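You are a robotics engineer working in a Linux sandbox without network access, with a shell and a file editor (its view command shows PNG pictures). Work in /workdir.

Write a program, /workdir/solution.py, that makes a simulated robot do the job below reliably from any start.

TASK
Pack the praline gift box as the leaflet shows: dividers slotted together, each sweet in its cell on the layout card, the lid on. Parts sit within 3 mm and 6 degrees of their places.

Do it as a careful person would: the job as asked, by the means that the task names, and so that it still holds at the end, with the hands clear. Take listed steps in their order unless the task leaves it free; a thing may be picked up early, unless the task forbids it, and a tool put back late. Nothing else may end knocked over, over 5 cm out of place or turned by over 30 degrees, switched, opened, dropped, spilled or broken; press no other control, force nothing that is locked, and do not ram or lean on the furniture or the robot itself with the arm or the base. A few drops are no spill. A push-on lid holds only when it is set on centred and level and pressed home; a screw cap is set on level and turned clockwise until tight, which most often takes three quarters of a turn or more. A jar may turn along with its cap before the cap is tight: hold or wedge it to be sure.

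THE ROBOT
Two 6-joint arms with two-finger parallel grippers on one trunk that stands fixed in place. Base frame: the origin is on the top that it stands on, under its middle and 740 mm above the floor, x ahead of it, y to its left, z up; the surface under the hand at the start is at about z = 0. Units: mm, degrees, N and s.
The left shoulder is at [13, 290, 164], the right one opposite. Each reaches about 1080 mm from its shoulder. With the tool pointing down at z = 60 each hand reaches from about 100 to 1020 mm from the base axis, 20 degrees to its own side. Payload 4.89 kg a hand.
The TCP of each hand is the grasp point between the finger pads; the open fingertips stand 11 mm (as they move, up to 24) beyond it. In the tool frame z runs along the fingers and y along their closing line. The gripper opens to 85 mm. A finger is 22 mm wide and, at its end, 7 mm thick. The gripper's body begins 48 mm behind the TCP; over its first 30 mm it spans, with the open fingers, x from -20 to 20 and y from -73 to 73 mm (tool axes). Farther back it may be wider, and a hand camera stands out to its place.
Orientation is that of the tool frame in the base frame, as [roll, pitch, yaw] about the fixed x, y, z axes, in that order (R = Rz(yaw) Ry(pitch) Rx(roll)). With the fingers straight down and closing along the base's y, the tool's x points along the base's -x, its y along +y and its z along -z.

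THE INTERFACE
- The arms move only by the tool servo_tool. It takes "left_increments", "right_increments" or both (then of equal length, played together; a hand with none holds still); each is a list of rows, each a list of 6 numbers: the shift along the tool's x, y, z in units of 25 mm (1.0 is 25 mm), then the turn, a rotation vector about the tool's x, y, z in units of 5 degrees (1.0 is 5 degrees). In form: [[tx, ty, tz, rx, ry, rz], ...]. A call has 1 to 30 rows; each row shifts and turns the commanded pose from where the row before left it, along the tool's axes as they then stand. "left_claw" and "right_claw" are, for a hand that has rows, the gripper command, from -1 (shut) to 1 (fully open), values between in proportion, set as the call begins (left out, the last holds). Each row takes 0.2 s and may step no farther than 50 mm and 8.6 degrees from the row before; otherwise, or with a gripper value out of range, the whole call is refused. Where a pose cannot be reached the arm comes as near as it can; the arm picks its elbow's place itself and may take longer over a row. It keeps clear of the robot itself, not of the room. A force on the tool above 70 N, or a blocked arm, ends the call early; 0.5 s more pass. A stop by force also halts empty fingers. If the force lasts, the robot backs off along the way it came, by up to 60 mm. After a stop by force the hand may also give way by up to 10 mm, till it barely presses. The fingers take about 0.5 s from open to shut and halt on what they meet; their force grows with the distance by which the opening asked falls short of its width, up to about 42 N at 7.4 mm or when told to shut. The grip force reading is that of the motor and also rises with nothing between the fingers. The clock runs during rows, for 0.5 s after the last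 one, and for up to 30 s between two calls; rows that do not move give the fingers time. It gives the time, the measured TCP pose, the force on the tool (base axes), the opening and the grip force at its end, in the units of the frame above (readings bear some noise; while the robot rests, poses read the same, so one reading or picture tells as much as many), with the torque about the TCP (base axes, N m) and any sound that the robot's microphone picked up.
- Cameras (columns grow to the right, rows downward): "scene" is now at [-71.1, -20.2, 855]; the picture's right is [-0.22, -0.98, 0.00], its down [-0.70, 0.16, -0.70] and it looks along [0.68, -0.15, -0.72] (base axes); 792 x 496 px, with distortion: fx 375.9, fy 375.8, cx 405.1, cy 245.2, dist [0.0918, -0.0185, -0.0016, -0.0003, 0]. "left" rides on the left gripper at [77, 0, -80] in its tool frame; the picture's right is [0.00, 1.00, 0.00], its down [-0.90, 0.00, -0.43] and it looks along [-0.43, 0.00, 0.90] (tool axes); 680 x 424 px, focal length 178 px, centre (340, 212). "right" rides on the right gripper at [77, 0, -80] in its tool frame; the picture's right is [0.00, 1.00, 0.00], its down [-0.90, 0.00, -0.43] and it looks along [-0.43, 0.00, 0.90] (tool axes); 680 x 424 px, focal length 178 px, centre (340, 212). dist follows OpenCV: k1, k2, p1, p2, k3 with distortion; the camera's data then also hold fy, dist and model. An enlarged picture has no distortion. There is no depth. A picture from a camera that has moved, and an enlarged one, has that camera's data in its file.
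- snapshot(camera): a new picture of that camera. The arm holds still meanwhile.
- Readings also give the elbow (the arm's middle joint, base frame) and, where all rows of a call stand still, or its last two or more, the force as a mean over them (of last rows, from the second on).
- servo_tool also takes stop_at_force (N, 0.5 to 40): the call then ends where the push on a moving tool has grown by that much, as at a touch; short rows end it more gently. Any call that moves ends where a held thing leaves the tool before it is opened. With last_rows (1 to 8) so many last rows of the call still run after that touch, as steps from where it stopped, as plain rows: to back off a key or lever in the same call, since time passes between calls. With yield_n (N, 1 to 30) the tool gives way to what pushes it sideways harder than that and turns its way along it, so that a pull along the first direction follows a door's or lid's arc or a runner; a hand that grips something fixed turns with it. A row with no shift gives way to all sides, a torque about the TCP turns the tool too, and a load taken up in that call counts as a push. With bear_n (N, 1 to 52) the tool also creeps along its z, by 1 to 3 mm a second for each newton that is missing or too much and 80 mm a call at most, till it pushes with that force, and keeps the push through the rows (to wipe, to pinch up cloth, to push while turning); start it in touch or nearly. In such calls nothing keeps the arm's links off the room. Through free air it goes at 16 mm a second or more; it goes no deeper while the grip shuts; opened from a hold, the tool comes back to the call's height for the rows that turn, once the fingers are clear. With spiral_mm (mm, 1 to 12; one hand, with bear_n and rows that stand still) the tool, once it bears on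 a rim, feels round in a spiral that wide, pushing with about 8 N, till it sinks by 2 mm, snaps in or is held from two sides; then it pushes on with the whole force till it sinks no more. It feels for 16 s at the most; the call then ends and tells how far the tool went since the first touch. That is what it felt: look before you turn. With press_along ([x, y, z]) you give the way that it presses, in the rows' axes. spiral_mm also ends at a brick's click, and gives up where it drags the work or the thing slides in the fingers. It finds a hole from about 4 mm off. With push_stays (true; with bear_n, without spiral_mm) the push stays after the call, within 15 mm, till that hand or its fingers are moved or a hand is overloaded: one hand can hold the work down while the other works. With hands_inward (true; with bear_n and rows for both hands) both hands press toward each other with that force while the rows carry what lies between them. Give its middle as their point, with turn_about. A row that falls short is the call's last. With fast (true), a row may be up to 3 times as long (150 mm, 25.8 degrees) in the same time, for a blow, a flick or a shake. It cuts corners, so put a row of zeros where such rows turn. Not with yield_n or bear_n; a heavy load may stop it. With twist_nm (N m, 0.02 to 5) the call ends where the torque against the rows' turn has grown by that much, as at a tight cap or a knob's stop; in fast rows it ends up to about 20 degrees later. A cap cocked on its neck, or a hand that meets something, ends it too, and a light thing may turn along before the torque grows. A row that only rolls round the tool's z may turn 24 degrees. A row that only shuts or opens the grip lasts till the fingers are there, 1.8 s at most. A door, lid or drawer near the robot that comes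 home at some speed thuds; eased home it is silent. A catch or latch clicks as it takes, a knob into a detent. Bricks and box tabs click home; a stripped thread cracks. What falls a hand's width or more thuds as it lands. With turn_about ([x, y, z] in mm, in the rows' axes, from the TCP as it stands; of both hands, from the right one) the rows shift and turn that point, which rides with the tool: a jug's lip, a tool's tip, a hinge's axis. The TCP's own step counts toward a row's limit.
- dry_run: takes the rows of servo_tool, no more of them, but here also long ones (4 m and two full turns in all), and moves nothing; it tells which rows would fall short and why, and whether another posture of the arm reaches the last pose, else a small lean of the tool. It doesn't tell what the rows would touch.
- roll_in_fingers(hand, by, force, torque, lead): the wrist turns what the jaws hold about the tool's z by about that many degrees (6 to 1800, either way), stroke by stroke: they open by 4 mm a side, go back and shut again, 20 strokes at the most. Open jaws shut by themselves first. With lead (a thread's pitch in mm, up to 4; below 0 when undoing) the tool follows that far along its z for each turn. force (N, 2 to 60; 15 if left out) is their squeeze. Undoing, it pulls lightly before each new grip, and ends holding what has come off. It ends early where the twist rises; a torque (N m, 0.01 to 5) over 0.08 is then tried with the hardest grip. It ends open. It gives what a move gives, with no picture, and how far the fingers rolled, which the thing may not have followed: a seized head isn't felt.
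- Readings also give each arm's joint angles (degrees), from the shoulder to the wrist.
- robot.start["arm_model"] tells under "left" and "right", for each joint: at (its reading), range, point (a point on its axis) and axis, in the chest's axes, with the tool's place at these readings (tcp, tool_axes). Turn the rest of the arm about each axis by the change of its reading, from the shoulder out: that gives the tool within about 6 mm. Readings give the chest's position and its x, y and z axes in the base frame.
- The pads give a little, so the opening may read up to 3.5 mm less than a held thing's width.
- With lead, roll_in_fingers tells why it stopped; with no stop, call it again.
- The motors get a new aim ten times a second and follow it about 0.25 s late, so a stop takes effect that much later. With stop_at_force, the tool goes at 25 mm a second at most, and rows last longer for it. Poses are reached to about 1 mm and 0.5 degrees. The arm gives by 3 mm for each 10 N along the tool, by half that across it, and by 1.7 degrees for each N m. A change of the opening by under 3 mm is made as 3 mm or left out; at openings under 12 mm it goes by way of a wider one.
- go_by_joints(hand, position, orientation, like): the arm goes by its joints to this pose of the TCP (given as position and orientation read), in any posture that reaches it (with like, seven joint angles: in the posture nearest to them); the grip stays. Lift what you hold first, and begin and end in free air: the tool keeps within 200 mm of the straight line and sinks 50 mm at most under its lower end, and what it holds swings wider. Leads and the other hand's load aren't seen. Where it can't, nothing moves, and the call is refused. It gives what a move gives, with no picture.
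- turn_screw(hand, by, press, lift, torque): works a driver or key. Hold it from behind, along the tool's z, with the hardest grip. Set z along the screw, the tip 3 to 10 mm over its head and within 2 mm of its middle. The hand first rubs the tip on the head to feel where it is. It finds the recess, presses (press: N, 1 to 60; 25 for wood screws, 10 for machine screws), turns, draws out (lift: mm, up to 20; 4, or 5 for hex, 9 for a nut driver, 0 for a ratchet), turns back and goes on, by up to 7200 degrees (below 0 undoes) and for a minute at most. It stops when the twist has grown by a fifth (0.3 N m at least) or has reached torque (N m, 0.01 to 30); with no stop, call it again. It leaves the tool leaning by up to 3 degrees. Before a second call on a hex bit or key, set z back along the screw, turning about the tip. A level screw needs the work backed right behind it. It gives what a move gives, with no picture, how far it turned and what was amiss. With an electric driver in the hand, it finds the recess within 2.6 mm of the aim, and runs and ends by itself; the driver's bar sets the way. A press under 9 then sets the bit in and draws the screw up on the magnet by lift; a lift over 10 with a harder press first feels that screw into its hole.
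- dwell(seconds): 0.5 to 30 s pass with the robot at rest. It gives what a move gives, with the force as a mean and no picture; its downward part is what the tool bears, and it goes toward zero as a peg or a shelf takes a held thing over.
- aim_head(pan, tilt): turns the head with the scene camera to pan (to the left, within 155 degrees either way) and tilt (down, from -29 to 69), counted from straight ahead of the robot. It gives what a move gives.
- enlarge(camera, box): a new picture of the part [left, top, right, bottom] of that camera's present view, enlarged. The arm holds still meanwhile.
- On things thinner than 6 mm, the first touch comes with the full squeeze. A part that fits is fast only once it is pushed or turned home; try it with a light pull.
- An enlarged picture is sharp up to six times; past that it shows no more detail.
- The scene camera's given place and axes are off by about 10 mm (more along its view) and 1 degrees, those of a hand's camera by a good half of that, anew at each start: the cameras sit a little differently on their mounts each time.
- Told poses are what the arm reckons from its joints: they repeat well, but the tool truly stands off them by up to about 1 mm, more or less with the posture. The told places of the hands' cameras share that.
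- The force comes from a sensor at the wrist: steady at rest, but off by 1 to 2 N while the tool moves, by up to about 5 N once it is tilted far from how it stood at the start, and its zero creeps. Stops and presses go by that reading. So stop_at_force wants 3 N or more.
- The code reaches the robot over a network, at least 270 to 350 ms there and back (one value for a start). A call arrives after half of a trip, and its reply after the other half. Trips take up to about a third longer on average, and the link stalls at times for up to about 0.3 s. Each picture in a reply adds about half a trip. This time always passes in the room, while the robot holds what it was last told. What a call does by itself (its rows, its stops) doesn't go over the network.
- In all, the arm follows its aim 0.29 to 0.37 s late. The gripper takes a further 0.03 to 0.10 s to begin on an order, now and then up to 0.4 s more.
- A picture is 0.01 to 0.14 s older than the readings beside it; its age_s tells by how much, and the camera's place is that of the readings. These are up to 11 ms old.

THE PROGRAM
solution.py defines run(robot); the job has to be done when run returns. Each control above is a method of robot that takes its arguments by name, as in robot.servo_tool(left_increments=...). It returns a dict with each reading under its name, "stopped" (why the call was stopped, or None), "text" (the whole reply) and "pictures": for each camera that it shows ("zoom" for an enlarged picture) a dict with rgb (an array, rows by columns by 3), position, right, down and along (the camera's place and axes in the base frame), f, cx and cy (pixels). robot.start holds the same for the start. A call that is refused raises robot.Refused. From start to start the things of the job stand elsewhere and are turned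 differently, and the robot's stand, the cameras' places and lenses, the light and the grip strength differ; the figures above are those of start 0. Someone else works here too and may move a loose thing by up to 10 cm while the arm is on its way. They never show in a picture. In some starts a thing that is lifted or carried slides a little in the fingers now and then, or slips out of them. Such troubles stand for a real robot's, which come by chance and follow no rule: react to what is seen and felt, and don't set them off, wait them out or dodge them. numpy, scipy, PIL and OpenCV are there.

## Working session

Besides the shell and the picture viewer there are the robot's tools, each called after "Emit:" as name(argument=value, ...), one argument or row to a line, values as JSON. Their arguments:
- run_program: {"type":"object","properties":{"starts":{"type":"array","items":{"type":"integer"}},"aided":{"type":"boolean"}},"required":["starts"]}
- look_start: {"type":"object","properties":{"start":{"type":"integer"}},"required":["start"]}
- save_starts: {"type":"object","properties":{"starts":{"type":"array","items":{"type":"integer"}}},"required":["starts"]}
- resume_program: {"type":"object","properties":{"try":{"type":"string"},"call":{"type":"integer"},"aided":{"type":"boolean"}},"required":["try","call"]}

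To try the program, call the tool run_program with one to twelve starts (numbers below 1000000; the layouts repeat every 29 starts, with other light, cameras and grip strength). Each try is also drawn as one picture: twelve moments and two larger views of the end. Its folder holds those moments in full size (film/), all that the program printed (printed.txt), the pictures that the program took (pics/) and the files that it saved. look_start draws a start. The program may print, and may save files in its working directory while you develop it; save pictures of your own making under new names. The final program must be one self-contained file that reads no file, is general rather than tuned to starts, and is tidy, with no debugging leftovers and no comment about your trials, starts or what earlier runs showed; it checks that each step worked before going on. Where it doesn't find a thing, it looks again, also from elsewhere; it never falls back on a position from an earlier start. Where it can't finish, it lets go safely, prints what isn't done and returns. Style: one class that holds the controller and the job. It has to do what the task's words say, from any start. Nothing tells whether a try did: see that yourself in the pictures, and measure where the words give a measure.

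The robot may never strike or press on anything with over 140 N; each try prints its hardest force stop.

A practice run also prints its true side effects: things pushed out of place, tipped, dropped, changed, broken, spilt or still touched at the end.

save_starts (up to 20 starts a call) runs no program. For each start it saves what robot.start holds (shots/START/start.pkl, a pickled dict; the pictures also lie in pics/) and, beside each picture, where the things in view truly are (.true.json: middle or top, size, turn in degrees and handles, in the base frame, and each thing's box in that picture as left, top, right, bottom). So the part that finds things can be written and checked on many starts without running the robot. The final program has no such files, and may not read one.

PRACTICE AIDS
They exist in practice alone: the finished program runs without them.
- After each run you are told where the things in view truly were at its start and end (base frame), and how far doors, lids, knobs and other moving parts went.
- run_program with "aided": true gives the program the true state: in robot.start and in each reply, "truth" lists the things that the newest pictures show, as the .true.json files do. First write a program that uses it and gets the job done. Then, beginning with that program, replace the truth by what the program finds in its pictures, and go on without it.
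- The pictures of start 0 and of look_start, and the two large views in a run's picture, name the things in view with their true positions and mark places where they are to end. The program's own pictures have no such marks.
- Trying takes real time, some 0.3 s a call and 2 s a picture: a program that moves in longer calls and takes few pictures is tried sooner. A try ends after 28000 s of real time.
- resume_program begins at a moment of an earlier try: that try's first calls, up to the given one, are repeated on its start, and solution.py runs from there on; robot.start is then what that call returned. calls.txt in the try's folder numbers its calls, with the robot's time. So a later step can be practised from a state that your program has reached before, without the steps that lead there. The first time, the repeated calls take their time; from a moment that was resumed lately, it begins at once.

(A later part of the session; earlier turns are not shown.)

```bash
cd /workdir && cat src/b_vision.py
```

```text
# ---------------------------------------------------------------- shapes

UNKNOWN = (np.nan,) * 3     # the colour of a part that only hides others


def solid(points, colour):
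    """A convex part: its face planes, and its edges with the two faces that meet there."""
    hull = ConvexHull(points)
    planes, face = np.unique(hull.equations.round(5), axis=0, return_inverse=True)
    edges, sides = [], []
    for i, (corners, neighbours) in enumerate(zip(hull.simplices, hull.neighbors)):
        for k, j in enumerate(neighbours):
            if i < j and planes[face[i], :3] @ planes[face[j], :3] < 0.9999:
                edges.append(hull.points[np.delete(corners, k)])
                sides.append((face[i], face[j]))
    return Bag(points=hull.points, planes=planes, edges=np.array(edges), sides=np.array(sides), colour=colour)


def block(xs, ys, zs, colour):
    return solid(list(product(xs, ys, zs)), colour)


def slab(length, width, top, colour, bottom=0):
    return block((-length / 2, length / 2), (-width / 2, width / 2), (bottom, top), colour)


def lathe(profile, colour, sides=24):
    """A part that is turned round z from (radius, height) pairs."""
    angles = np.arange(sides) * 2 * np.pi / sides
    return solid([(r * np.cos(a), r * np.sin(a), z) for r, z in profile for a in angles], colour)


def moved(pose, parts):
    return [solid(apply(pose, part.points), part.colour) for part in parts]


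def cast(eye, rays, bodies, ground):
    """Depth and shaded colour of what each ray meets among the bodies, which are (parts, pose) pairs."""
    depth, colour = np.full(len(rays), np.inf), np.tile(np.array(ground, float), (len(rays), 1))
    for parts, pose in bodies:
        origin, directions = apply(inv(pose), eye), rays @ pose[:3, :3]
        for part in parts:
            rate = directions @ part.planes[:, :3].T
            rate[abs(rate) < 1e-9] = 1e-9
            crossing = -(part.planes[:, :3] @ origin + part.planes[:, 3]) / rate
            entry = np.where(rate < 0, crossing, -np.inf)
            near = entry.max(1)
            hit = (near > 0) & (near < depth) & (near < np.where(rate > 0, crossing, np.inf).min(1))
            light = 0.62 + 0.38 * part.planes[entry[hit].argmax(1), :3] @ pose[2, :3]
            depth[hit], colour[hit] = near[hit], np.outer(light, part.colour)
    return depth, colour


def skin(parts, ground, margin, count=6000):
    """Points and colours that a thing and the ground round it show from above."""
    corners = np.vstack([part.points for part in parts])
    spots = np.random.default_rng(0).uniform(corners.min(0) - margin, corners.max(0) + margin, (count, 3))
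    eye = 1e5 * UP
    rays = spots * [1, 1, 0] - eye
    depth, colours = cast(eye, rays, [(parts, np.eye(4))], ground)
    return eye + rays * np.minimum(depth, 1)[:, None], colours


# ---------------------------------------------------------------- pictures

def tones(rgb):
    """Brightness and two colour ratios; edges are measured in these."""
    r, g, b = np.moveaxis(np.asarray(rgb, np.float32), -1, 0)
    grey = (r + g + b) / 3
    return np.stack([grey, 0.6 * (r - g) / (grey + 0.06), 0.6 * ((r + g) / 2 - b) / (grey + 0.06)], -1)


def shades(rgb):
    """Logarithmic brightness and colour, whose differences don't change with exposure or colour cast."""
    r, g, b = np.moveaxis(np.log(np.asarray(rgb, np.float32) + 0.07), -1, 0)
    return np.stack([(r + g + b) / 3, 1.5 * (r - g), 1.3 * ((r + g) / 2 - b)], -1)


def view_of(picture, mount=np.eye(4)):
    axes = Rotation.from_matrix(np.c_[picture['right'], picture['down'], picture['along']])
    told = frame(picture['position'], axes.as_matrix())
    rgb = cv2.GaussianBlur(picture['rgb'].astype(np.float32), (0, 0), 0.7)
    return Bag(told=told, pose=told @ mount, fingers=[], size=np.array(rgb.shape[1::-1]),
               tones=tones(rgb / np.percentile(rgb.mean(-1), 85)), shades=shades(rgb / 255),
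               focal=np.array([picture['f'], picture.get('fy', picture['f'])]),
               centre=np.array([picture['cx'], picture['cy']]) - 0.5, distortion=picture.get('dist'))


def project(view, points, pose=None):
    local = apply(inv(view.pose if pose is None else pose), points)
    x, y = np.moveaxis(local[..., :2] / np.maximum(local[..., 2:], 1e-3), -1, 0)
    if view.distortion is not None:
        k1, k2, p1, p2, k3 = view.distortion
        r = np.minimum(x * x + y * y, 3)
        gain = 1 + r * (k1 + r * (k2 + r * k3))
        x, y = x * gain + 2 * p1 * x * y + p2 * (r + 2 * x * x), y * gain + 2 * p2 * x * y + p1 * (r + 2 * y * y)
    return np.stack([x, y], -1) * view.focal + view.centre


def inside(view, pixels):
    return ((pixels > 2) & (pixels < view.size - 3)).all(-1)


def sample(image, pixels):
    """The image's values at a two-dimensional array of pixels."""
    return cv2.remap(image, pixels.astype(np.float32), None, cv2.INTER_LINEAR, borderMode=cv2.BORDER_REPLICATE)


# ---------------------------------------------------------------- finding a thing by its colours

def marks_of(parts, ground, margin, count=140):
    """Points of every colour that a thing and the ground round it show from above; rare colours get a fair share."""
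    points, colours = skin(parts, ground, margin)
    _, hues, areas = np.unique(unit(colours).round(3), axis=0, return_inverse=True, return_counts=True)
    shares = (count * areas ** 0.4 / (areas ** 0.4).sum()).astype(int)
    return np.vstack([points[hues.ravel() == hue][:share] for hue, share in enumerate(shares)])


def expected_shades(thing, pose, eye, bodies):
    """What the eye should see of the bodies at the thing's marks, blurred by the step of the search."""
    jitter = np.array(list(product((-0.7, 0, 0.7), (-0.7, 0, 0.7), (0,)))) * thing.step
    rays = apply(pose, thing.marks + jitter[:, None]).reshape(-1, 3) - eye
    return shades(cast(eye, rays, bodies, thing.ground)[1]).reshape(len(jitter), -1, 3).mean(0)


def blurred_shades(view, thing, point):
    pixels_per_step = thing.step * view.focal[0] / norm(point - view.pose[:3, 3])
    return cv2.GaussianBlur(view.shades, (0, 0), 0.5 * pixels_per_step)


def scan(view, thing, centre, reach, yaws):
    """How well the thing's look from above agrees with the view, for each yaw and each place of a grid."""
    step, image = thing.step, blurred_shades(view, thing, centre)
    half, border = int(np.ceil(reach / step)), int(norm(thing.marks[:, :2], axis=1).max() / step) + 1
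    axis = np.arange(-half - border, half + border + 1) * step
    grid = centre + np.stack(np.meshgrid(axis, axis, 0, indexing='ij'), -1)[:, :, 0]
    heights, backdrop, layers = np.round(thing.marks[:, 2] / step) * step, np.median(image, axis=(0, 1)), {}
    for height in set(heights):
        pixels = project(view, grid + height * UP)
        layer = (sample(image, pixels) - backdrop) * inside(view, pixels)[..., None]
        layers[height] = np.stack([*np.moveaxis(layer, -1, 0), dot(layer, layer)])
    expected = expected_shades(thing, np.eye(4), 1e5 * UP, [(thing.looks, np.eye(4))])
    span, scores = 2 * half + 1, []
    expected -= expected.mean(0)
    for yaw in yaws:
        cells = np.round(apply(flat(0, 0, 0, yaw), thing.marks)[:, :2] / step).astype(int) + border
        sums, agreed = np.zeros((4, span, span), np.float32), np.zeros((3, span, span), np.float32)
        for (i, j), height, shade in zip(cells, heights, expected):
            seen = layers[height][:, i:i + span, j:j + span]
            sums += seen
            agreed += seen[:3] * shade[:, None, None]
        spread = sums[3] - (sums[:3] ** 2).sum(0) / len(cells)
        scores.append(2 * agreed.sum(0) / (spread + (expected ** 2).sum()))
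    return np.array(scores), grid[border:-border, border:-border]


def in_sight(view, points, others):
    eye = view.pose[:3, 3]
    return (cast(eye, points - eye, [*others, *view.fingers], UNKNOWN)[0] > 1) & inside(view, project(view, points))


def compare(view, thing, pose, others=()):
    """The pose near the given one at which the thing looks most like the view, and that likeness, up to 1."""
    eye, shown = view.pose[:3, 3], in_sight(view, apply(pose, thing.marks) + 8 * UP, others)
    if shown.mean() < 0.3:
        return Bag(pose=pose, likeness=0)
    image = blurred_shades(view, thing, pose[:3, 3])
    for size in (1, 0.5, 0.25):
        without = expected_shades(thing, pose, eye, others)[shown]
        expected = expected_shades(thing, pose, eye, [(thing.looks, pose), *others])[shown] - without
        shifts = np.linspace(-2, 2, 5) * size * thing.step
        yaws = np.degrees(shifts / thing.radius) if thing.period > 1 else [0]
        poses = [pose @ flat(x, y, 0, yaw) for x, y, yaw in product(shifts, shifts, yaws)]
        seen = sample(image, project(view, np.array([apply(near, thing.marks[shown]) for near in poses]))) - without
        seen, expected = seen - seen.mean(1, keepdims=True), expected - expected.mean(0)
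        scores = 2 * (seen * expected).sum((1, 2)) / (seen ** 2 + expected ** 2 + 1e-4).sum((1, 2))
        pose = poses[scores.argmax()]
    return Bag(pose=pose, likeness=scores.max() * min(1, 0.2 + shown.mean()))


def search(view, thing, centre, reach, taken=(), others=(), count=8):
    """The thing's likeliest poses within reach of the centre, away from the points that other things take."""
    stride = np.degrees(2 * thing.step / thing.radius)
    yaws = np.linspace(0, thing.period, int(np.ceil(thing.period / stride)), endpoint=False)
    scores, grid = scan(view, thing, centre, reach, yaws)
    if len(taken):
        scores[:, KDTree(taken[:, :2]).query(grid[..., :2])[0] < 10] = -1
    found = []
    while len(found) < 8 * count and sum(candidate.likeness > 0 for candidate in found) < count:
        k, i, j = np.unravel_index(scores.argmax(), scores.shape)
        found.append(compare(view, thing, flat(*grid[i, j], yaws[k]), others))
        alike = (abs(wrap(yaws - yaws[k], thing.period)) < 3 * stride) | (found[-1].likeness == 0)
        scores[alike[:, None, None] & (norm(grid - grid[i, j], axis=2) < 5 * thing.step)] = -1
    return sorted(found, key=lambda candidate: -candidate.likeness)


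# ---------------------------------------------------------------- measuring a thing by its edges

def outline(view, parts, pose, others, ground, spacing=2.):
    """Points on the edges that a thing should show in the view, with the change of tone across each.

    That change is given twice, as what lies behind the edge may be lit or in shadow.
    """
    eye = view.pose[:3, 3]
    local_eye, points, directions = apply(inv(pose), eye), [], []
    for part in parts:
        facing = (part.planes[:, :3] @ local_eye + part.planes[:, 3] > 0)[part.sides]
        normals = part.planes[part.sides, :3]
        crease = facing.all(1) & (dot(normals[:, 0], normals[:, 1]) < 0.75)
        for start, end in part.edges[(facing[:, 0] != facing[:, 1]) | crease]:
            count = int(np.clip(round(norm(end - start) / spacing), 3 if len(part.edges) <= 12 else 1, 40))
            points.append(start + (np.arange(count)[:, None] + 0.5) / count * (end - start))
            directions.append(np.tile(unit(end - start), (count, 1)))
    points, directions = np.vstack(points), np.vstack(directions) @ pose[:3, :3].T
    world = apply(pose, points)
    aside = 0.25 * unit(np.cross(world - eye, directions))
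    bodies = [(parts, pose), *others, *view.fingers]
    (depth_a, colour_a), (depth_b, colour_b) = (cast(eye, world + s * aside - eye, bodies, ground) for s in (1, -1))
    pixels = project(view, world)
    along = project(view, world + 0.1 * directions) - pixels
    normal = unit(along[:, ::-1] * [1, -1])
    across = dot(project(view, world + aside) - pixels, normal)
    behind = np.where(depth_a > depth_b, 1, 0)[:, None]
    contrast = np.stack([tones(colour_a * light ** behind) - tones(colour_b * light ** (1 - behind))
                         for light in (1, 0.5)], 2)
    unhidden = (1 - np.maximum(depth_a, depth_b)) * norm(world - eye, axis=1) < 1
    strength = norm(contrast, axis=1, keepdims=True)
    keep = inside(view, pixels) & unhidden & (strength[:, 0, 0] > 0.08) & (norm(along, axis=1) > 0.1 * abs(across))
    return Bag(view=view, points=points[keep], pixels=pixels[keep], contrast=(contrast / strength.clip(0.1))[keep],
               normal=(normal * np.sign(across)[:, None])[keep], scale=abs(across[keep]) / 0.25)


def responses(edges, reach, steps):
    """Pixel offsets across each edge point, and how strongly the expected change of tone shows there."""
    offsets = np.linspace(-reach, reach, steps) * edges.scale[:, None]
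    normal = edges.normal[:, None]
    pixels = edges.pixels[:, None] + offsets[..., None] * normal
    across = normal * np.maximum(0.8, offsets[:, 1] - offsets[:, 0])[:, None, None]
    along = normal[..., ::-1] * [1, -1] * np.minimum(0.5 * edges.scale, 2.5)[:, None, None]
    change = sum(s * sample(edges.view.tones, pixels + k * along + s * across) for k in (-1, 0, 1) for s in (1, -1))
    return offsets, (change / 3 @ edges.contrast).max(2) * inside(edges.view, pixels)


def match(edges, reach):
    """Notes for each edge point where the picture shows it, and how clearly."""
    offsets, response = responses(edges, reach + 0.3, 41)
    middle = response[:, 1:-1]
    peaks = middle * ((middle >= response[:, :-2]) & (middle > response[:, 2:]))
    nearness = np.exp(-0.5 * (offsets[:, 1:-1] / edges.scale[:, None] / reach) ** 2)
    rows, best = np.arange(len(peaks)), (peaks * nearness).argmax(1)
    a, b, c = (response[rows, best + k] for k in range(3))
    fraction = np.clip((a - c) / np.minimum(2 * (a - 2 * b + c), -1e-6), -0.5, 0.5)
    shift = offsets[rows, best + 1] + fraction * (offsets[:, 1] - offsets[:, 0])
    edges.found = edges.pixels + shift[:, None] * edges.normal
    edges.weight = np.clip((peaks[rows, best] - 0.015) / 0.06, 0, 1)
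    return edges


def misfit(edges, pose, camera=None):
    """By how many mm the thing's edges at this pose miss those that were matched."""
    return dot(project(edges.view, apply(pose, edges.points), camera) - edges.found, edges.normal) / edges.scale


def vote(edges, pose, moves, spans, grain=0.8):
    """The pose, within the spans of the given moves, at which most edge points meet an edge of the picture."""
    edges.found = edges.pixels
    slopes = np.stack([misfit(edges, pose @ twist(0.01 * move)) / 0.01 for move in moves], 1)
    strides = grain / np.maximum(np.percentile(abs(slopes), 90, axis=0), 0.05)
    axes = [np.linspace(-span, span, 2 * int(np.ceil(span / stride)) + 1) for span, stride in zip(spans, strides)]
    grid = np.stack(np.meshgrid(*axes), -1).reshape(-1, len(axes)).astype(np.float32)
    reach = (abs(slopes) @ spans).max() + grain
    steps = 2 * int(2 * reach / grain) + 1
    support = cv2.dilate(np.tanh(responses(edges, reach, steps)[1] / 0.12).astype(np.float32), np.ones((1, 2)))
    score = np.zeros(len(grid), np.float32)
    for slope, row in zip((slopes * (steps - 1) / 2 / reach).astype(np.float32), support):
        score += row[(grid @ slope + (steps + 1) / 2).astype(np.int32).clip(0, steps - 1)]
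    return pose @ twist(grid[score.argmax()] @ moves)


def solve(residuals, weights, count, scale, rounds=4):
    """Least squares in which residuals far beyond the scale count for little."""
    x = np.zeros(count)
    for _ in range(rounds):
        r = residuals(x)
        slopes = np.stack([(residuals(x + 0.01 * e) - r) / 0.01 for e in np.eye(count)], 1)
        w = weights / (1 + (r / scale) ** 2) ** 2
        x -= np.linalg.solve(slopes.T @ (slopes * w[:, None]) + 0.01 * np.eye(count), slopes.T @ (w * r) + 0.01 * x)
    return x


def fit(views, parts, pose, moves, spans, others, ground):
    """Fits a thing's edges to the views by the given moves; support is the least share of them that a view shows."""
    if spans:
        edges = outline(views[0], parts, pose, others, ground, 3.)
        if len(edges.points) > 8:
            pose = vote(edges, pose, moves[:len(spans)], np.array(spans, float))
    for reach in (1.2, 0.8, 0.5):
        outlines = [outline(view, parts, pose, others, ground) for view in views]
        if min(len(edges.points) for edges in outlines) < 8:
            return Bag(pose=pose, support=0, outlines=[])
        weights = np.concatenate([match(edges, reach).weight for edges in outlines])
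        pose = pose @ twist(solve(lambda x: np.concatenate([misfit(e, pose @ twist(x @ moves)) for e in outlines]),
                                  weights, len(moves), reach) @ moves)
    support = min(np.mean((e.weight > 0.3) & (abs(misfit(e, pose)) < 0.3 + 0.7 / e.scale)) for e in outlines)
    return Bag(pose=pose, support=support, outlines=outlines)
```

```bash
cd /workdir && cat src/d_job.py
```

```text
# ---------------------------------------------------------------- the job

ROW_UNITS = np.array([25, 25, 25, 5, 5, 5])
X, Y, Z, ROLL, PITCH, YAW = np.eye(6)
ROOM = 25               # what the arm should keep from everything
LEAST_ROOM = 6          # and what it must
ABOVE_ALL = 300         # a height that clears the leaflet and the card wherever they stand
LOOKOUT = 400
TRIES = 5
UNCALIBRATED = (16, 16, 12, 3)      # how far off in x, y, z and yaw the box may seem before calibration


class Trouble(Exception):
    """A step that didn't work."""


class Packer:
    """Finds the parts, packs them in the leaflet's order and checks each step."""

    def __init__(self, robot):
        self.robot, self.state = robot, robot.start
        self.hand = self.aim = self.held = None
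        self.mount = np.eye(4)      # from the camera's told pose to its true one
        self.bias = np.eye(4)       # from the tool's pose as it reads to the pose that goes with the camera's
        self.table = 0
        self.random = np.random.default_rng(0)
        self.mat, self.box, self.rack, self.lid = the_mat(), the_box(), the_rack(), the_lid()
        self.leaflet, self.card, self.bar, self.pralines = the_leaflet(), the_card(), the_bar(), the_pralines()
        self.dividers = [divider(True, flat(0, y, FLOOR)) for y in GUIDES]
        self.dividers += [divider(False, flat(x, SHORT_MIDDLE, FLOOR, 90)) for x in CROSSINGS]
        self.bar.place = flat(0, BAR_ROW, FLOOR)
        self.to_pack = [*self.dividers, *self.pralines, self.bar, self.lid]
        self.packed = []

    # ------------------------------------------------------------ what is known

    def known(self, *but):
        things = [self.mat, self.box, self.rack, self.leaflet, self.card, *self.to_pack]
        return [thing for thing in things if thing.pose is not None and thing not in but]

    def bodies(self, *but):
        return [(thing.looks, self.pose() @ thing.in_hand if thing is self.held else thing.pose)
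                for thing in self.known(*but)]

    def points(self, things):
        return np.vstack([np.zeros((0, 3))] + [apply(thing.pose, thing.body) for thing in things])

    def obstacles(self, *but):
        """Points on the things that stand high enough to meet the arm."""
        return self.points([thing for thing in self.known(self.held, *but) if thing.height > 40])

    def goal(self, thing):
        """The thing's place in the box, the way round that takes the least turning."""
        place = self.box.pose @ thing.place
        turned = yaw_of(thing.pose) - yaw_of(place)
        return place @ flat(0, 0, 0, turned - (wrap(turned, thing.symmetry) if thing.symmetry else 0))

    # ------------------------------------------------------------ moving

    def use(self, hand):
        self.hand = hand
        self.aim = self.pose()

    def reading(self, name):
        return self.state[f'{self.hand}_{name}']

    def pose(self):
        rotation = Rotation.from_euler('xyz', self.reading('orientation'), degrees=True)
        return frame(self.reading('position'), rotation.as_matrix()) @ self.bias

    def follow(self, poses, gap=None, **options):
        """Leads the tool through the poses, and tells why it stopped short if it did."""
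        rows = [(offset(a, b) / ROW_UNITS).tolist() for a, b in zip([self.aim, *poses], poses)]
        if gap is not None:
            options[f'{self.hand}_claw'] = float(np.clip(2 * gap / FULL_GAP - 1, -1, 1))
        for first in range(0, len(rows), 30):
            batch = rows[first:first + 30]
            self.state = self.robot.servo_tool(**{f'{self.hand}_increments': batch}, **options)
            reached = poses[first + len(batch) - 1]
            error = offset(reached, self.pose())
            if self.state['stopped'] or abs(error).max() > 6:
                self.aim = self.pose()
                return self.state['stopped'] or 'the arm fell short'
            self.aim = reached @ twist(0.4 * error)
        return None

    def move(self, poses, **options):
        stopped = self.follow(poses, **options)
        if stopped:
            raise Trouble(stopped)

    def go(self, goal, pace=40, **options):
        self.move(sweep(self.hand, self.aim, goal, pace), **options)

    def rise(self, height, pace=20):
        self.go(raised(self.aim, height), pace)

    def lower(self, depth, pace, force=5):
        """Goes straight down by the depth, or until the tool touches; tells how far it came."""
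        start = self.pose()[2, 3]
        self.follow(sweep(self.hand, self.aim, raised(self.aim, -depth), pace), stop_at_force=force)
        return start - self.pose()[2, 3]

    def grip(self, gap):
        self.follow([self.aim] * 3, gap)

    def settle(self, goal, tolerance):
        """Brings the tool to the goal more closely than one move does, by coming back to it until it is there."""
        self.go(goal, 15)
        for attempt in range(40):
            if (abs(offset(goal, self.pose())) < np.array(tolerance) * (1 + attempt / 40)).all():
                return
            aside = raised(goal, 6) @ twist(self.random.uniform(-1, 1, 6) * [4, 4, 1, 1.5, 1.5, 1.5])
            self.move([aside, aside, goal])

    def fingertips(self, pose):
        return apply(pose, [(x, 0, FINGERTIP) for x in (-PAD_HALF_WIDTH, PAD_HALF_WIDTH)])[:, 2].min()

    def underside(self, pose):
        """The height of the lowest point of the fingers and of what they hold."""
        lowest = apply(pose @ self.held.in_hand, self.held.body)[:, 2].min() if self.held else np.inf
        return min(lowest, self.fingertips(pose))

    def headroom(self, poses):
        """The height that the fingers and what they hold need, to pass over everything along the poses."""
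        if self.leaflet.pose is None or self.card.pose is None:
            return ABOVE_ALL
        width = 15 + max(self.reading('finger_gap') / 2 + 20, self.held.radius + 10 if self.held else 0)
        tips = np.array(poses)[:, :2] @ [0, 0, FINGERTIP, 1]
        points = self.points(self.known(self.held))
        return points[KDTree(tips).query(points[:, :2])[0] < width, 2].max(initial=20) + 14

    def way_to(self, goal):
        """The lowest way to the goal on which the arm stays clear, and the room that it leaves."""
        obstacles, best = self.obstacles(), None
        wanted = min(ROOM, *clearance(self.hand, [self.aim, goal], obstacles)) - 3
        least = self.headroom([self.aim, *sweep(self.hand, self.aim, goal, 15)])
        for extra in (0, 40, 90, 150, 240):
            ends = [raised(pose, max(0, least + extra - self.underside(pose))) for pose in (self.aim, goal)]
            stops = [self.aim, *ends, goal]
            poses = [pose for start, end in zip(stops, stops[1:]) if abs(offset(start, end)).max() > 0.01
                     for pose in sweep(self.hand, start, end, 25 if self.held else 45)] or [goal]
            way = Bag(poses=poses, room=clearance(self.hand, poses, obstacles).min())
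            if best is None or way.room > best.room:
                best = way
            if way.room >= wanted:
                break
        return best

    def travel(self, goal, gap=None):
        way = self.way_to(goal)
        if way.room < 0:
            raise Trouble('the arm has no clear way')
        self.move(way.poses, gap=gap)

    # ------------------------------------------------------------ looking

    def picture(self, points, margin):
        """A picture from the hand camera, enlarged to the points and a margin round them."""
        whole = view_of(self.robot.start['pictures'][self.hand])
        corners = points + margin * np.array(list(product((-1, 1), (-1, 1), (0,))))[:, None]
        pixels = project(whole, corners, self.pose() @ CAMERA @ self.mount)
        low, high = pixels.min((0, 1)).clip(0, whole.size), pixels.max((0, 1)).clip(0, whole.size)
        half = np.maximum(high - low, whole.size / 6) / 2
        middle = ((low + high) / 2).clip(half, whole.size - half)
        box = np.r_[middle - half, middle + half].astype(int).tolist()
        return self.robot.enlarge(camera=self.hand, box=box)['pictures']['zoom']

    def look(self, points, margin=10):
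        """A view of the points; from here on the tool's pose is counted from where the camera was."""
        view = view_of(self.picture(points, margin), self.mount)
        change = inv(self.pose()) @ view.told @ inv(CAMERA)
        self.bias, self.aim = self.bias @ change, self.aim @ change
        view.fingers = [(gripper(self.reading('finger_gap')), self.pose())]
        return view

    def stand_over(self, point, distance, yaw=None, tilt=0, gap=None):
        """Brings the camera to this distance from the point, as near to the given yaw and tilt as is clear."""
        yaw = yaw_of(self.aim) if yaw is None else yaw
        eye = (CAMERA @ self.mount)[:3, 3]
        options = np.array(list(product(range(-180, 180, 15), range(-50, 51, 10), (1, 0.85))))
        poses = np.array([flat(*point, yaw + spin) @ POINT_DOWN @ frame(rotation=turn([0, lean, 0]))
                          @ frame(-eye - share * distance * UP) for spin, lean, share in options])
        room = clearance(self.hand, poses, self.obstacles())
        costs = abs(options - [0, tilt, 1]) @ [0.2, 1.5, 100] + 5 * (ROOM - room).clip(0)
        for k in np.argsort(costs)[:200]:
            if room[k] > LEAST_ROOM and self.underside(poses[k]) >= self.headroom([poses[k]]):
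                way = self.way_to(poses[k])
                if way.room > 0:
                    return self.move(way.poses, gap=gap)
        raise Trouble('there is no clear place to look from')

    # ------------------------------------------------------------ finding and measuring

    def candidates(self, view, thing, centre, reach, count):
        rivals = self.known(thing, self.mat, self.box, self.rack) if thing in self.to_pack else ()
        return search(view, thing, np.r_[centre[:2], self.table + thing.foot], reach,
                      self.points(rivals), self.bodies(thing), count)

    def recognise(self, view, thing, centre):
        """Notes the thing's pose if the view shows it close to the centre."""
        found = self.candidates(view, thing, centre, 4 * thing.step, 3)[0]
        if found.likeness > thing.sure:
            thing.pose = found.pose
        return found.likeness > thing.sure

    def spot(self, view, thing, centre, reach):
        """Searches the view for the thing, and checks the likeliest places in enlarged pictures."""
        return any(self.recognise(self.look(apply(found.pose, thing.body), 20), thing, found.pose[:3, 3])
                   for found in self.candidates(view, thing, centre, reach, 8)[:3] if found.likeness > thing.sure - 0.2)

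    def find(self, things, centre, reach, distance):
        """Searches for the things round the centre, from one standpoint after another."""
        missing = list(things)
        facing = yaw_of(self.box.pose if self.box.pose is not None else self.mat.pose) - 90
        for x, y, spin in ((0, 0, 0), (0, 0, 180), (0, 1, 0), (0, -1, 0), (0, 1, 180), (0, -1, 180),
                           (1, 0, 90), (-1, 0, -90), (0, 2.5, 30), (0, -2.5, -30)):
            point = apply(flat(*centre[:2], 0, facing), np.array([x, y, 0]) * min(reach, 200))
            try:
                self.stand_over(point, distance, facing + spin, gap=None if self.held else FULL_GAP)
            except Trouble:
                continue
            view = self.look(point[None], reach + 30)
            missing = [thing for thing in missing if not self.spot(view, thing, point, reach)]
            if not missing:
                return
        raise Trouble('could not find the ' + ', the '.join(thing.name for thing in missing))

    def measure(self, thing, views, spans=(5, 5, 4)):
        """Fits the thing's pose to the views, and tells whether they bear it out."""
        moves = [X, Y] + [YAW] * (thing.period > 1)
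        spans = spans and spans[:len(moves)]
        moves += [Z] * (len(views) > 1)
        result = fit(views, thing.parts, thing.pose, np.array(moves), spans, self.bodies(thing), thing.ground)
        if result.support > 0.45:
            self.shift(thing, result.pose)
        return result.support > 0.45

    def shift(self, thing, pose):
        """Notes a thing's new pose; what is packed goes along with the box."""
        if thing is self.box:
            for content in self.packed:
                content.pose = pose @ inv(thing.pose) @ content.pose
        thing.pose = pose

    def locate(self, thing):
        """Measures the thing from above, and searches for it if it is no longer where it was."""
        for attempt in range(4):
            if thing is not self.box and self.boxed(thing) and thing is not self.lid:
                view = self.locate(self.box)
            else:
                self.stand_over(apply(thing.pose, thing.height / 2 * UP), 165 + 0.8 * thing.radius,
                                yaw_of(self.aim) + 60 * attempt, gap=None if self.held else 50)
                view = self.look(self.points([thing]), 20)
            if self.boxed(thing) or self.recognise(view, thing, thing.pose[:3, 3]):
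                if self.measure(thing, [view], (9, 9, 4)):
                    return view
            self.find([thing], thing.pose[:3, 3], 130, 300)
        raise Trouble(f'could not measure the {thing.name}')

    def boxed(self, thing):
        return (abs(apply(inv(self.box.pose), thing.pose[:3, 3])[:2]) < 60).all()

    def face(self, thing, view, yaws, spans=None):
        """Turns a thing's pose by that one of the yaws at which the view shows its key parts."""
        supports = []
        for yaw in yaws:
            pose = thing.pose @ flat(0, 0, 0, yaw)
            if spans:
                pose = fit([view], thing.parts, pose, np.array([X, Y, Z, YAW]), spans, (), thing.ground).pose
            supports.append(fit([view], thing.key, pose, np.array([X, Y]), None, [(thing.parts, pose)], GOLD).support)
        thing.pose = thing.pose @ flat(0, 0, 0, yaws[np.argmax(supports)])
        return supports

    def find_notches(self, thing):
        """Looks at a short divider from its side, to tell towards which end its notches lie."""
        sides = sorted(apply(thing.pose, [(0, -90, 10), (0, 90, 10)]), key=lambda p: abs(norm(p - shoulder(self.hand)) - 600))
        for point in sides:
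            self.stand_over(point, 200, yaw_of(self.aim) + wrap(yaw_of(thing.pose) - yaw_of(self.aim), 180))
            if max(self.face(thing, self.look(self.points([thing])), (0, 180))) > 0.45:
                return
        raise Trouble(f'could not see the notches of the {thing.name}')

    def find_mat(self):
        """Searches all cameras' pictures for the mat, with the hands high up at one lookout after another."""
        for hand in SIDES:
            self.use(hand)
            self.rise(max(LOOKOUT - self.underside(self.aim), 0), 45)
        for x, y in ((520, 330), (420, 520), (560, 140), (300, 300)):
            found = []
            for hand, side in SIDES.items():
                self.use(hand)
                self.travel(hold(x, -side * y, LOOKOUT, 180), FULL_GAP)
            for camera in (*SIDES, 'scene'):
                view = view_of(self.robot.snapshot(camera=camera)['pictures'][camera])
                found += search(view, self.mat, np.array([550., 0, 0]), 700)
            best = max(found, key=lambda candidate: candidate.likeness)
            if best.likeness > self.mat.sure:
                self.mat.pose = best.pose
                return
        raise Trouble('could not find the mat')

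    def choose_hand(self):
        """The hand on the mat's side does the job, and the other waits out of its way."""
        worker, idle = sorted(SIDES, key=lambda hand: norm(shoulder(hand) - self.mat.pose[:3, 3]))
        self.use(idle)
        self.travel(hold(420, -560 * SIDES[idle], LOOKOUT, 180))
        self.use(worker)

    def calibrate(self):
        """Finds how the hand camera truly sits, from views of the box from several sides."""
        box, views = self.box, []
        ahead = bearing(box.pose[:3, 3] - shoulder(self.hand))
        for aside, spin, tilt, distance in ((0, 90, 0, 200), (90, 180, 0, 190), (-90, 180, 0, 190),
                                            (0, 180, 20, 260), (0, 270, 0, 190), (0, 215, -20, 200)):
            self.stand_over(apply(box.pose, (aside, 0, 10)), distance, ahead + spin, tilt, FULL_GAP)
            views.append(self.look(self.points([box]), 16))
        self.face(box, views[0], (0, 90, 180, 270), UNCALIBRATED)
        for spans in (UNCALIBRATED, (2, 2)):
            outlines = []
            for view in views:
                view.pose = view.told @ self.mount
                rough = fit([view], box.parts, box.pose, np.array([X, Y, Z, YAW]), spans, (), box.ground)
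                outlines += fit([view], box.parts, rough.pose, np.eye(6), None, (), box.ground).outlines
            weights = np.concatenate([edges.weight for edges in outlines])
            for scale in (20, 2, 0.4):
                x = solve(lambda x: np.concatenate([
                    misfit(edges, box.pose @ twist(x[6:]), edges.view.told @ self.mount @ twist(x[:6]))
                    for edges in outlines]), weights, 12, scale)
                self.mount, box.pose = self.mount @ twist(x[:6]), box.pose @ twist(x[6:])
        for view in views:
            view.pose = view.told @ self.mount
        box.pose = level(box.pose)
        self.table = box.pose[2, 3] - MAT_TOP
        return self.measure(box, views, None)

    def read_card(self):
        """Gives each praline the cell in which the card shows its colour, and sorts them row by row."""
        discs = apply(self.card.pose @ SHEET, DISCS)
        for spin in (-90, 90, -45, 45, 0):
            self.stand_over(apply(self.card.pose, (0, -140, 0)), 340, yaw_of(self.card.pose) - 90 + spin)
            view = self.look(discs, 25)
            if in_sight(view, discs, self.bodies(self.card)).all():
                break
        else:
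            raise Trouble('could not read the layout card')
        seen = sample(cv2.blur(view.shades, (15, 15)), project(view, discs)[None])[0]
        printed = shades([LAYOUT[praline.name] for praline in self.pralines])
        costs = norm((seen - seen.mean(0))[:, None] - (printed - printed.mean(0)), axis=2)
        self.pralines = [self.pralines[k] for k in linear_sum_assignment(costs)[1]]
        for praline, cell in zip(self.pralines, CELLS):
            praline.place = flat(*cell, FLOOR)
        self.to_pack = [*self.dividers, *self.pralines, self.bar, self.lid]

    def survey(self):
        self.find_mat()
        self.choose_hand()
        self.find([self.box], self.mat.pose[:3, 3], 110, 420)
        view = self.look(self.points([self.box]), 25)
        self.measure(self.box, [view], (12, 12, 5))
        self.face(self.box, view, (0, 90, 180, 270), UNCALIBRATED)
        middle = self.box.pose[:3, 3]
        self.find([self.leaflet, self.card], middle, 600, 420)
        for _ in range(3):
            if self.calibrate():
                break
            self.mount = np.eye(4)
            self.find([self.box], middle, 130, 300)
        else:
            raise Trouble('could not calibrate the hand camera')
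        self.mat.pose[2, 3] = self.table
        self.find([self.leaflet, self.card, self.mat, self.rack, self.lid, *self.pralines[:3]], middle, 560, 380)
        self.read_card()
        seen = [praline.pose[:3, 3] for praline in self.pralines if praline.pose is not None]
        unseen = [praline for praline in self.pralines if praline.pose is None]
        self.find([*unseen, self.bar], np.median(seen, axis=0), 150, 280)
        self.find(self.dividers[::-1], self.rack.pose[:3, 3], 90, 240)

    # ------------------------------------------------------------ picking and placing

    def opening(self, thing):
        return thing.width + (12 if thing.soft else 18)

    def best_grip(self, thing, pose=None):
        """The tool's pose in the thing's frame that leaves most room at both ends, and that room."""
        pose = thing.pose if pose is None else pose
        goal = self.goal(Bag(pose=pose, place=thing.place, symmetry=thing.symmetry))
        leans = range(-45, 46, 5) if thing is self.lid else range(-20, 21, 10)
        options = [(x, height, yaw, lean) for x, height, yaw in thing.grips for lean in leans]
        grips = [hold(x, 0, height, yaw, lean) for x, height, yaw, lean in options]
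        poses = np.array([[raised(end @ grip, lift) for end in (pose, goal) for lift in (0, 45)] for grip in grips])
        room = clearance(self.hand, poses.reshape(-1, 4, 4), self.obstacles(thing)).reshape(len(grips), -1).min(1)
        near = self.points([other for other in self.known(thing) if other in self.to_pack])
        fingers = np.array([finger_room(pose @ grip, self.opening(thing), near) for grip in grips])
        rolls = posture(self.hand, poses[:, 0]).roll
        worth = (np.minimum(room, ROOM) + 3 * np.minimum(fingers, 6) - 0.02 * abs(rolls)
                 - abs(np.array(options)) @ [0.05, 0, 0, 0.4] - 100 * (room < LEAST_ROOM))
        return grips[worth.argmax()], room[worth.argmax()]

    def holding(self, thing):
        gap = self.reading('finger_gap')
        return gap > (thing.width - 2.6 if thing.soft else 0.6 * thing.width) and self.reading('grip_force') > 1.5

    def pick(self, thing, view_from_above):
        if thing.key:
            self.find_notches(thing)
        grip, room = self.best_grip(thing)
        if room < LEAST_ROOM:
            raise Trouble(f'the {thing.name} is out of reach')
        over = thing.height + 18 - self.underside(grip)
        self.travel(raised(thing.pose @ grip, over), self.opening(thing))
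        if not self.measure(thing, [self.look(self.points([thing])), view_from_above], None):
            raise Trouble(f'the {thing.name} has moved')
        self.settle(raised(thing.pose @ grip, over - 12), (1, 0.4, 1, 9, 9, 0.5))
        depth = self.pose()[2, 3] - (thing.pose @ grip)[2, 3]
        if self.lower(depth, 3) < depth - 2:
            raise Trouble(f'the fingers met something over the {thing.name}')
        self.grip(thing.width - 3 if thing.soft else 0)
        if not self.holding(thing):
            raise Trouble(f'the fingers missed the {thing.name}')
        thing.in_hand = inv(grip @ twist(offset(thing.pose @ grip, self.pose()) * (X + Z + PITCH)))
        self.held = thing
        self.rise(12, 4)
        self.rise(20, 10)

    def measure_held(self, view):
        """Notes how the held thing now sits in the fingers."""
        thing, tool = self.held, self.pose()
        if not self.holding(thing):
            raise Trouble(f'the {thing.name} slipped out')
        moves = np.eye(6) if thing is self.lid else np.array([X, Y, Z] if thing.soft else [X, Y])
        result = fit([view], moved(thing.in_hand, thing.parts), tool, moves, (5, 1.5), self.bodies(thing), CREAM)
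        if result.support > 0.45:
            thing.in_hand = inv(tool) @ result.pose @ thing.in_hand

    def align(self, thing, height):
        """Brings the held thing to the height over its place, until a picture shows it there."""
        leeway = np.array([0.7, 0.7, 1.5, 9, 9, 9] if thing.soft else [0.5, 0.4, 1.5, 9, 9, 0.3])
        for attempt in range(8):
            view = self.look(self.points([self.box]))
            if thing is not self.lid and not self.measure(self.box, [view], (3, 3, 2)):
                return False
            self.measure_held(view)
            tool = raised(self.goal(thing), height) @ inv(thing.in_hand)
            if (abs(offset(tool, self.pose())) < leeway * (1 + attempt / 8)).all():
                break
            self.settle(tool, 0.8 * leeway)
        return True

    def set_down(self, thing, goal, drop=0):
        """Lowers the held thing to the goal, or to the drop height over it, and lets go if it came that far."""
        depth = (self.pose() @ thing.in_hand - goal)[2, 3] - drop
        if self.lower(depth + (0 if drop else 3), 1, 6) < depth - 3:
            self.rise(depth / 2, 4)
            return False
        self.grip(thing.width + (5 if thing.soft else 13))
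        self.held, thing.pose = None, goal
        self.rise(30, 10)
        return True

    def place(self, thing):
        entry = 29 if thing is self.lid else 23
        for _ in range(TRIES):
            tool = self.goal(thing) @ inv(thing.in_hand)
            self.travel(raised(tool, entry))
            drop = self.box.pose[2, 3] + DIVIDER_TOP + 1 - self.fingertips(tool) if thing.soft else 0
            if not self.align(thing, entry):
                self.locate(self.box)
            elif self.set_down(thing, self.goal(thing), drop):
                return
        raise Trouble(f'the {thing.name} did not go all the way down')

    def in_place(self, thing):
        error = offset(self.goal(thing), thing.pose)
        return norm(error[:3]) < 2.4 and abs(error[5]) < 4.5

    def let_go(self):
        """Puts what the hand still holds back where it came from, and draws the hand up."""
        thing = self.held
        if thing and self.holding(thing):
            tool = raised(thing.pose, 12) @ inv(thing.in_hand)
            self.travel(tool)
            self.look(self.points([thing]))
            for attempt in range(12):
                self.settle(tool @ twist(self.random.normal(0, 0.08 * attempt) * Y), (0.5, 0.3, 1.5, 9, 9, 0.3))
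                if self.set_down(thing, thing.pose):
                    return
        self.held = None
        self.grip(self.reading('finger_gap') + 10)
        self.rise(30, 10)

    def pack(self, thing):
        for _ in range(TRIES):
            try:
                view = self.locate(thing)
                if self.in_place(thing):
                    self.packed.append(thing)
                    return
                if thing is self.lid:
                    self.locate(self.box)
                self.pick(thing, view)
                self.place(thing)
            except Trouble as trouble:
                print(f'Trying again: {trouble}.')
                self.let_go()
        raise Trouble(f'the {thing.name} would not go into its place')

    def run(self):
        try:
            self.survey()
            for thing in self.to_pack:
                self.pack(thing)
            self.rise(80)
            print('The box is packed and its lid is on.')
        except Trouble as trouble:
            left = ', '.join(thing.name for thing in self.to_pack if thing not in self.packed)
            print(f'Gave up: {trouble}. Not packed: {left}.')


def run(robot):
    Packer(robot).run()
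```

```bash
cd /workdir && cat src/z_dev.py dev/tr.sh dev/ed.py dev/core.py dev/showlog.py dev/u7.py; ls runs | tail -30; du -sh runs; df -h /workdir | tail -1
```

```text
# ================================================================ dev harness
import pickle, time, traceback
np.set_printoptions(precision=2, suppress=True, linewidth=200)
ALIAS = {'box': 'gift box', 'lid': 'ribboned lid', 'leaflet': 'praline leaflet'}
_fit = fit
LAST = {}


def fit(*a, **k):
    r = _fit(*a, **k); LAST['fit'] = r; return r


_search = search


def search(*a, **k):
    r = _search(*a, **k); LAST['search'] = r[0]; return r


class Spy:
    def __init__(s, robot, dev): s.r, s.d, s.start, s.Refused, s.n = robot, dev, robot.start, robot.Refused, 0
    def __getattr__(s, name):
        def call(**k):
            r = getattr(s.r, name)(**k); s.n += 1; s.clock = r.get('clock', 0) or getattr(s, 'clock', 0)
            s.d.note(r)
            if r.get('stopped') and 'as much as was asked' not in r['stopped']: s.d.say('STOP', r['stopped'])
            if name in ('snapshot', 'enlarge'):
                p = r['pictures']['zoom' if name == 'enlarge' else k['camera']]
                fr = [f.name for f in traceback.extract_stack()[:-1] if f.name not in ('look', 'picture', '<genexpr>', '<listcomp>')]
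                s.d.log.append(dict(tag=fr[-1], stack=fr[-4:], n=s.n, pic=p, cam=k['camera'], hand=s.d.hand, pose=s.d.pose(), mount=s.d.mount, gap=s.d.reading('finger_gap'),
                                    truth=r.get('truth'), cur=s.d.cur, table=s.d.table, held=(s.d.held.in_hand if s.d.held else None), poses=[(t.name, t.pose.copy()) for t in s.d.known()]))
            return r
        return call


class Dev(Packer):
    def __init__(s, robot):
        s.log, s.truth, s.cur, s.lines = [], {}, '', []
        super().__init__(Spy(robot, s)); s.note(robot.start)
    def say(s, *a): s.lines.append(f'[{s.robot.n} #{len(s.log)}] ' + ' '.join(map(str, a)))
    def note(s, r):
        T = r.get('truth') or []
        for n in set(t['name'] for t in T): s.truth[n] = [t for t in T if t['name'] == n]
    def err(s, th, pose=None):
        pose = th.pose if pose is None else pose
        c = s.truth.get(ALIAS.get(th.name, th.name))
        if not c or pose is None: return ''
        def tp(t):
            P = flat(*t['centre'][:2], t['foot_top_z'][0], t['yaw'])
            return P @ frame((0, -t['size'][1] / 2, 0)) if th.height > 100 else P
        t = min(c, key=lambda t: norm(tp(t)[:2, 3] - pose[:2, 3])); e = offset(tp(t), pose); e[5] = wrap(e[5], getattr(th, 'symmetry', 360) or 1e-3)
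        return f"err {e[[0, 1, 2, 5]].round(1)}" + (f" TILT {t['tilt']}" if t['tilt'] else '')
    def candidates(s, view, th, c, r, n):
        f = super().candidates(view, th, c, r, n); s.say('spot' if n > 3 else '  recog', th.name, '; '.join(f'{g.likeness:.2f} ' + s.err(th, g.pose) for g in f[:2 if n > 3 else 1])); return f
    def measure(s, th, views, *a, **k):
        before = th.pose; ok = super().measure(th, views, *a, **k); f = LAST['fit']
        s.say('measure', th.name, len(views), ok, f'{f.support:.2f}', 'moved', offset(before, f.pose)[[0, 1, 2, 5]].round(1), s.err(th, f.pose)); return ok
    def face(s, th, *a):
        r = super().face(th, *a); s.say('face', th.name, np.array(r), s.err(th)); return r
    def calibrate(s):
        r = super().calibrate(); s.say('mount', offset(np.eye(4), s.mount), 'table', round(s.table, 2)); return r
    def best_grip(s, th, pose=None):
        g, room = super().best_grip(th, pose)
        if pose is None: s.say('grip', th.name, g[:3, 3].round(), 'lean', round(np.degrees(np.arccos(min(1, -g[2, 2])))), 'room', round(room))
        return g, room
    def grip(s, gap):
        super().grip(gap); s.say('gap', round(gap, 1), '->', s.reading('finger_gap'), s.reading('grip_force'))
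    def lower(s, depth, *a):
        d = super().lower(depth, *a); s.say('lower', round(depth, 1), '->', round(d, 1), s.reading('force')); return d
    def measure_held(s, view):
        th = s.held; b = th.in_hand; e0 = s.err(th, s.pose() @ b); super().measure_held(view); f = LAST['fit']
        d = f.pose @ b; d = np.r_[apply(inv(s.pose()), d[:3, 3]) - b[:3, 3], offset(s.pose(), f.pose)[3:]]
        s.say('inhand', s.reading('finger_gap'), s.reading('grip_force'), f'{f.support:.2f} slid', d.round(1), e0, '->', s.err(th, s.pose() @ th.in_hand))
    def set_down(s, th, goal, *a):
        s.say('set_down off', offset(goal, s.pose() @ th.in_hand).round(1)); return super().set_down(th, goal, *a)
    def in_place(s, th):
        r = super().in_place(th); e = offset(s.goal(th), th.pose)[[0, 1, 2, 5]]
        if norm(e[:2]) < 30: s.say('IN PLACE', th.name, r, e.round(1))
        return r
    def let_go(s):
        s.say('LET GO', traceback.format_exc().strip().split('\n')[-1]); super().let_go()
    def pack(s, th):
        s.cur = th.name; s.say('=====', th.name); super().pack(th)


def run(robot):
    d = Dev(robot); t0 = time.time()
    try: d.run()
    finally:
        open('trace.txt', 'w').write('\n'.join(d.lines) + '\n')
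        for l in d.log: l['pic'] = dict(l['pic'], rgb=None, png=cv2.imencode('.jpg', l['pic']['rgb'][..., ::-1], [1, 97, cv2.IMWRITE_JPEG_SAMPLING_FACTOR, cv2.IMWRITE_JPEG_SAMPLING_FACTOR_444])[1])
        pickle.dump(d.log, open('log.pkl', 'wb')); print('calls', d.robot.n, 'pics', len(d.log), 'cpu', round(time.process_time()), 'wall', round(time.time() - t0))
#!/bin/bash
# tr.sh RUN  -> compact trace
for r in /workdir/runs/$1*; do echo "#### $r"; sed -n '/mount/p;/=====/,$p' $r/trace.txt | sed -e 's/  */ /g; s/\[ /[/g; s/ \]/]/g; s/<run_path>.Trouble: //; s/the commanded pose is now the measured one//; s/ divider/D/; s/ praline//; s/measure/m/' | cut -c1-${2:-150}; done
V='/workdir/src/b_vision.py'; J='/workdir/src/d_job.py'; D='/workdir/src/z_dev.py'; G='/workdir/src/a_geom.py'; M='/workdir/src/c_models.py'
def sub(f,a,b):
    s=open(f).read(); assert s.count(a)==1,(f,a,s.count(a)); open(f,'w').write(s.replace(a,b))
def between(f,a,b,new):
    s=open(f).read(); assert s.count(a)==1,(a,s.count(a)); i=s.index(a); j=s.index(b,i+1); open(f,'w').write(s[:i]+new+s[j:])
import sys,glob,pickle
for f in ('a_geom','b_vision','c_models'): exec(open(f'/workdir/src/{f}.py').read())
from mont import *
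from truth import *
np.set_printoptions(precision=2,suppress=True,linewidth=200)
def tp(t):
    P=flat(*t['centre'][:2],t['foot_top_z'][0],t['yaw'])
    return P@frame((0,-t['size'][1]/2,0)) if t['name'] in('praline leaflet','layout card') else P
ALIAS={'box':'gift box','lid':'ribboned lid','leaflet':'praline leaflet','mat':'gift box'}
def err(th,pose,T):
    c=[tp(t) for t in T if t['name']==ALIAS.get(th.name,th.name)]
    if not c: return None
    P=min(c,key=lambda P:norm(P[:2,3]-pose[:2,3])); e=offset(P,pose); e[5]=wrap(e[5],th.period) if th.period>1 else 0; return e
from showlog import rgb
def load(run):
    L=pickle.load(open(glob.glob(f"/workdir/runs/{run}*/log.pkl")[0],"rb"))
    return L
def lv(l):
    rgb(l); v=view_of(l["pic"],l["mount"]); v.fingers=[(gripper(l["gap"]),v.told@inv(CAMERA))] if l["cam"]==l["hand"] else []; v.tool=v.told@inv(CAMERA); v.rgb=l["pic"]["rgb"]; return v
def draw(v,outs=(),pose=None):
    im=v.rgb.copy()
    for e in outs:
        if e.view is not v: continue
        ok=(abs(misfit(e,pose))<.3+.7/e.scale)&(e.weight>.3)
        for p,o in zip(project(v,apply(pose,e.points)),ok): cv2.circle(im,tuple((p*16).round().astype(int)),16,(0,255,0) if o else (255,0,0),-1,cv2.LINE_AA,4)
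    return im
import sys,pickle,glob
sys.path.insert(0,'/workdir/dev')
from mont import *
def rgb(l):
    p=l['pic']
    if p['rgb'] is None: p['rgb']=np.ascontiguousarray(cv2.imdecode(p['png'],1)[...,::-1])
    return p['rgb']
if __name__=='__main__':
    run=sys.argv[1]; sel=sys.argv[2].split(',')
    S=[]
    for f in sorted(glob.glob(f'/workdir/runs/{run}*/log.pkl')):
        L=pickle.load(open(f,'rb'))
        for i,l in enumerate(L):
            if any(s=='all' or s==l['tag'] or s==str(i+1) or ('-' in s and int(s.split('-')[0])<=i+1<=int(s.split('-')[1])) or s==l['tag']+':'+l.get('cur','')[:4] for s in sel): S.append((f.split('/')[-2][9:],i+1,l))
    cols=int(sys.argv[3]) if len(sys.argv)>3 else 3; W=min(680,1680//cols); H=W*424//680; ims=[]
    for n,i,l in S[:40]:
        im=rgb(l); k=min(W/im.shape[1],H/im.shape[0]); im=cv2.resize(im,None,fx=k,fy=k,interpolation=cv2.INTER_AREA)
        cv2.putText(im,f"{n}#{i} {l['tag']}",(3,14),0,.5,(255,0,0),1); ims.append(im)
    mont(ims,'/workdir/dev/a.png',cols); print([rgb(l).shape[:2] for _,_,l in S[:40]])
from core import *
X,Y,Z,ROLL,PITCH,YAW=np.eye(6)
def things():
    K={k.name:k for k in [the_mat(),the_box(),the_rack(),the_lid(),the_leaflet(),the_card(),the_bar(),*the_pralines(),divider(1,None),divider(0,None)]}
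    return K
K=things()
def refit(l,spans=(9,9,4)):
    v=lv(l); P=l['poses']; k=K[l['cur']]
    c=v.pose[:3,3]; 
    idx=[i for i,(n,p) in enumerate(P) if n==k.name]
    i=min(idx,key=lambda i:norm(project(v,P[i][1][:3,3])-v.size/2))
    others=[(K[n].looks,p) for j,(n,p) in enumerate(P) if j!=i]
    mv=[X,Y]+[YAW]*(k.period>1)
    f=fit([v],k.parts,P[i][1],np.array(mv),spans and spans[:len(mv)],others,k.ground)
    g=compare(v,k,f.pose,others)
    im=draw(v,f.outlines,f.pose); cv2.putText(im,f"{f.support:.2f} {g.likeness:.2f} {offset(P[i][1],f.pose)[[0,1,5]]}",(3,20),0,.6,(255,0,0),2)
    return im
if __name__=='__main__':
    L=load(sys.argv[1]); mont([refit(L[int(i)-1]) for i in sys.argv[2].split(',')],'a.png',2)
005_start1
006_start1
007_start1
008_start1
009_start1
010_start1
011_start1
012_start1
013_start1
014_start1
015_start1
016_start1
017_start9
018_start29
018_start32
018_start35
019_start1
020_start1
021_start1
022_start1
023_start1
024_start1
024_start3
024_start6
025_start0
025_start1
025_start2
025_start3
025_start5
025_start6
1.1G	runs
/dev/vda        252G  2.7G   79G   4% /
```

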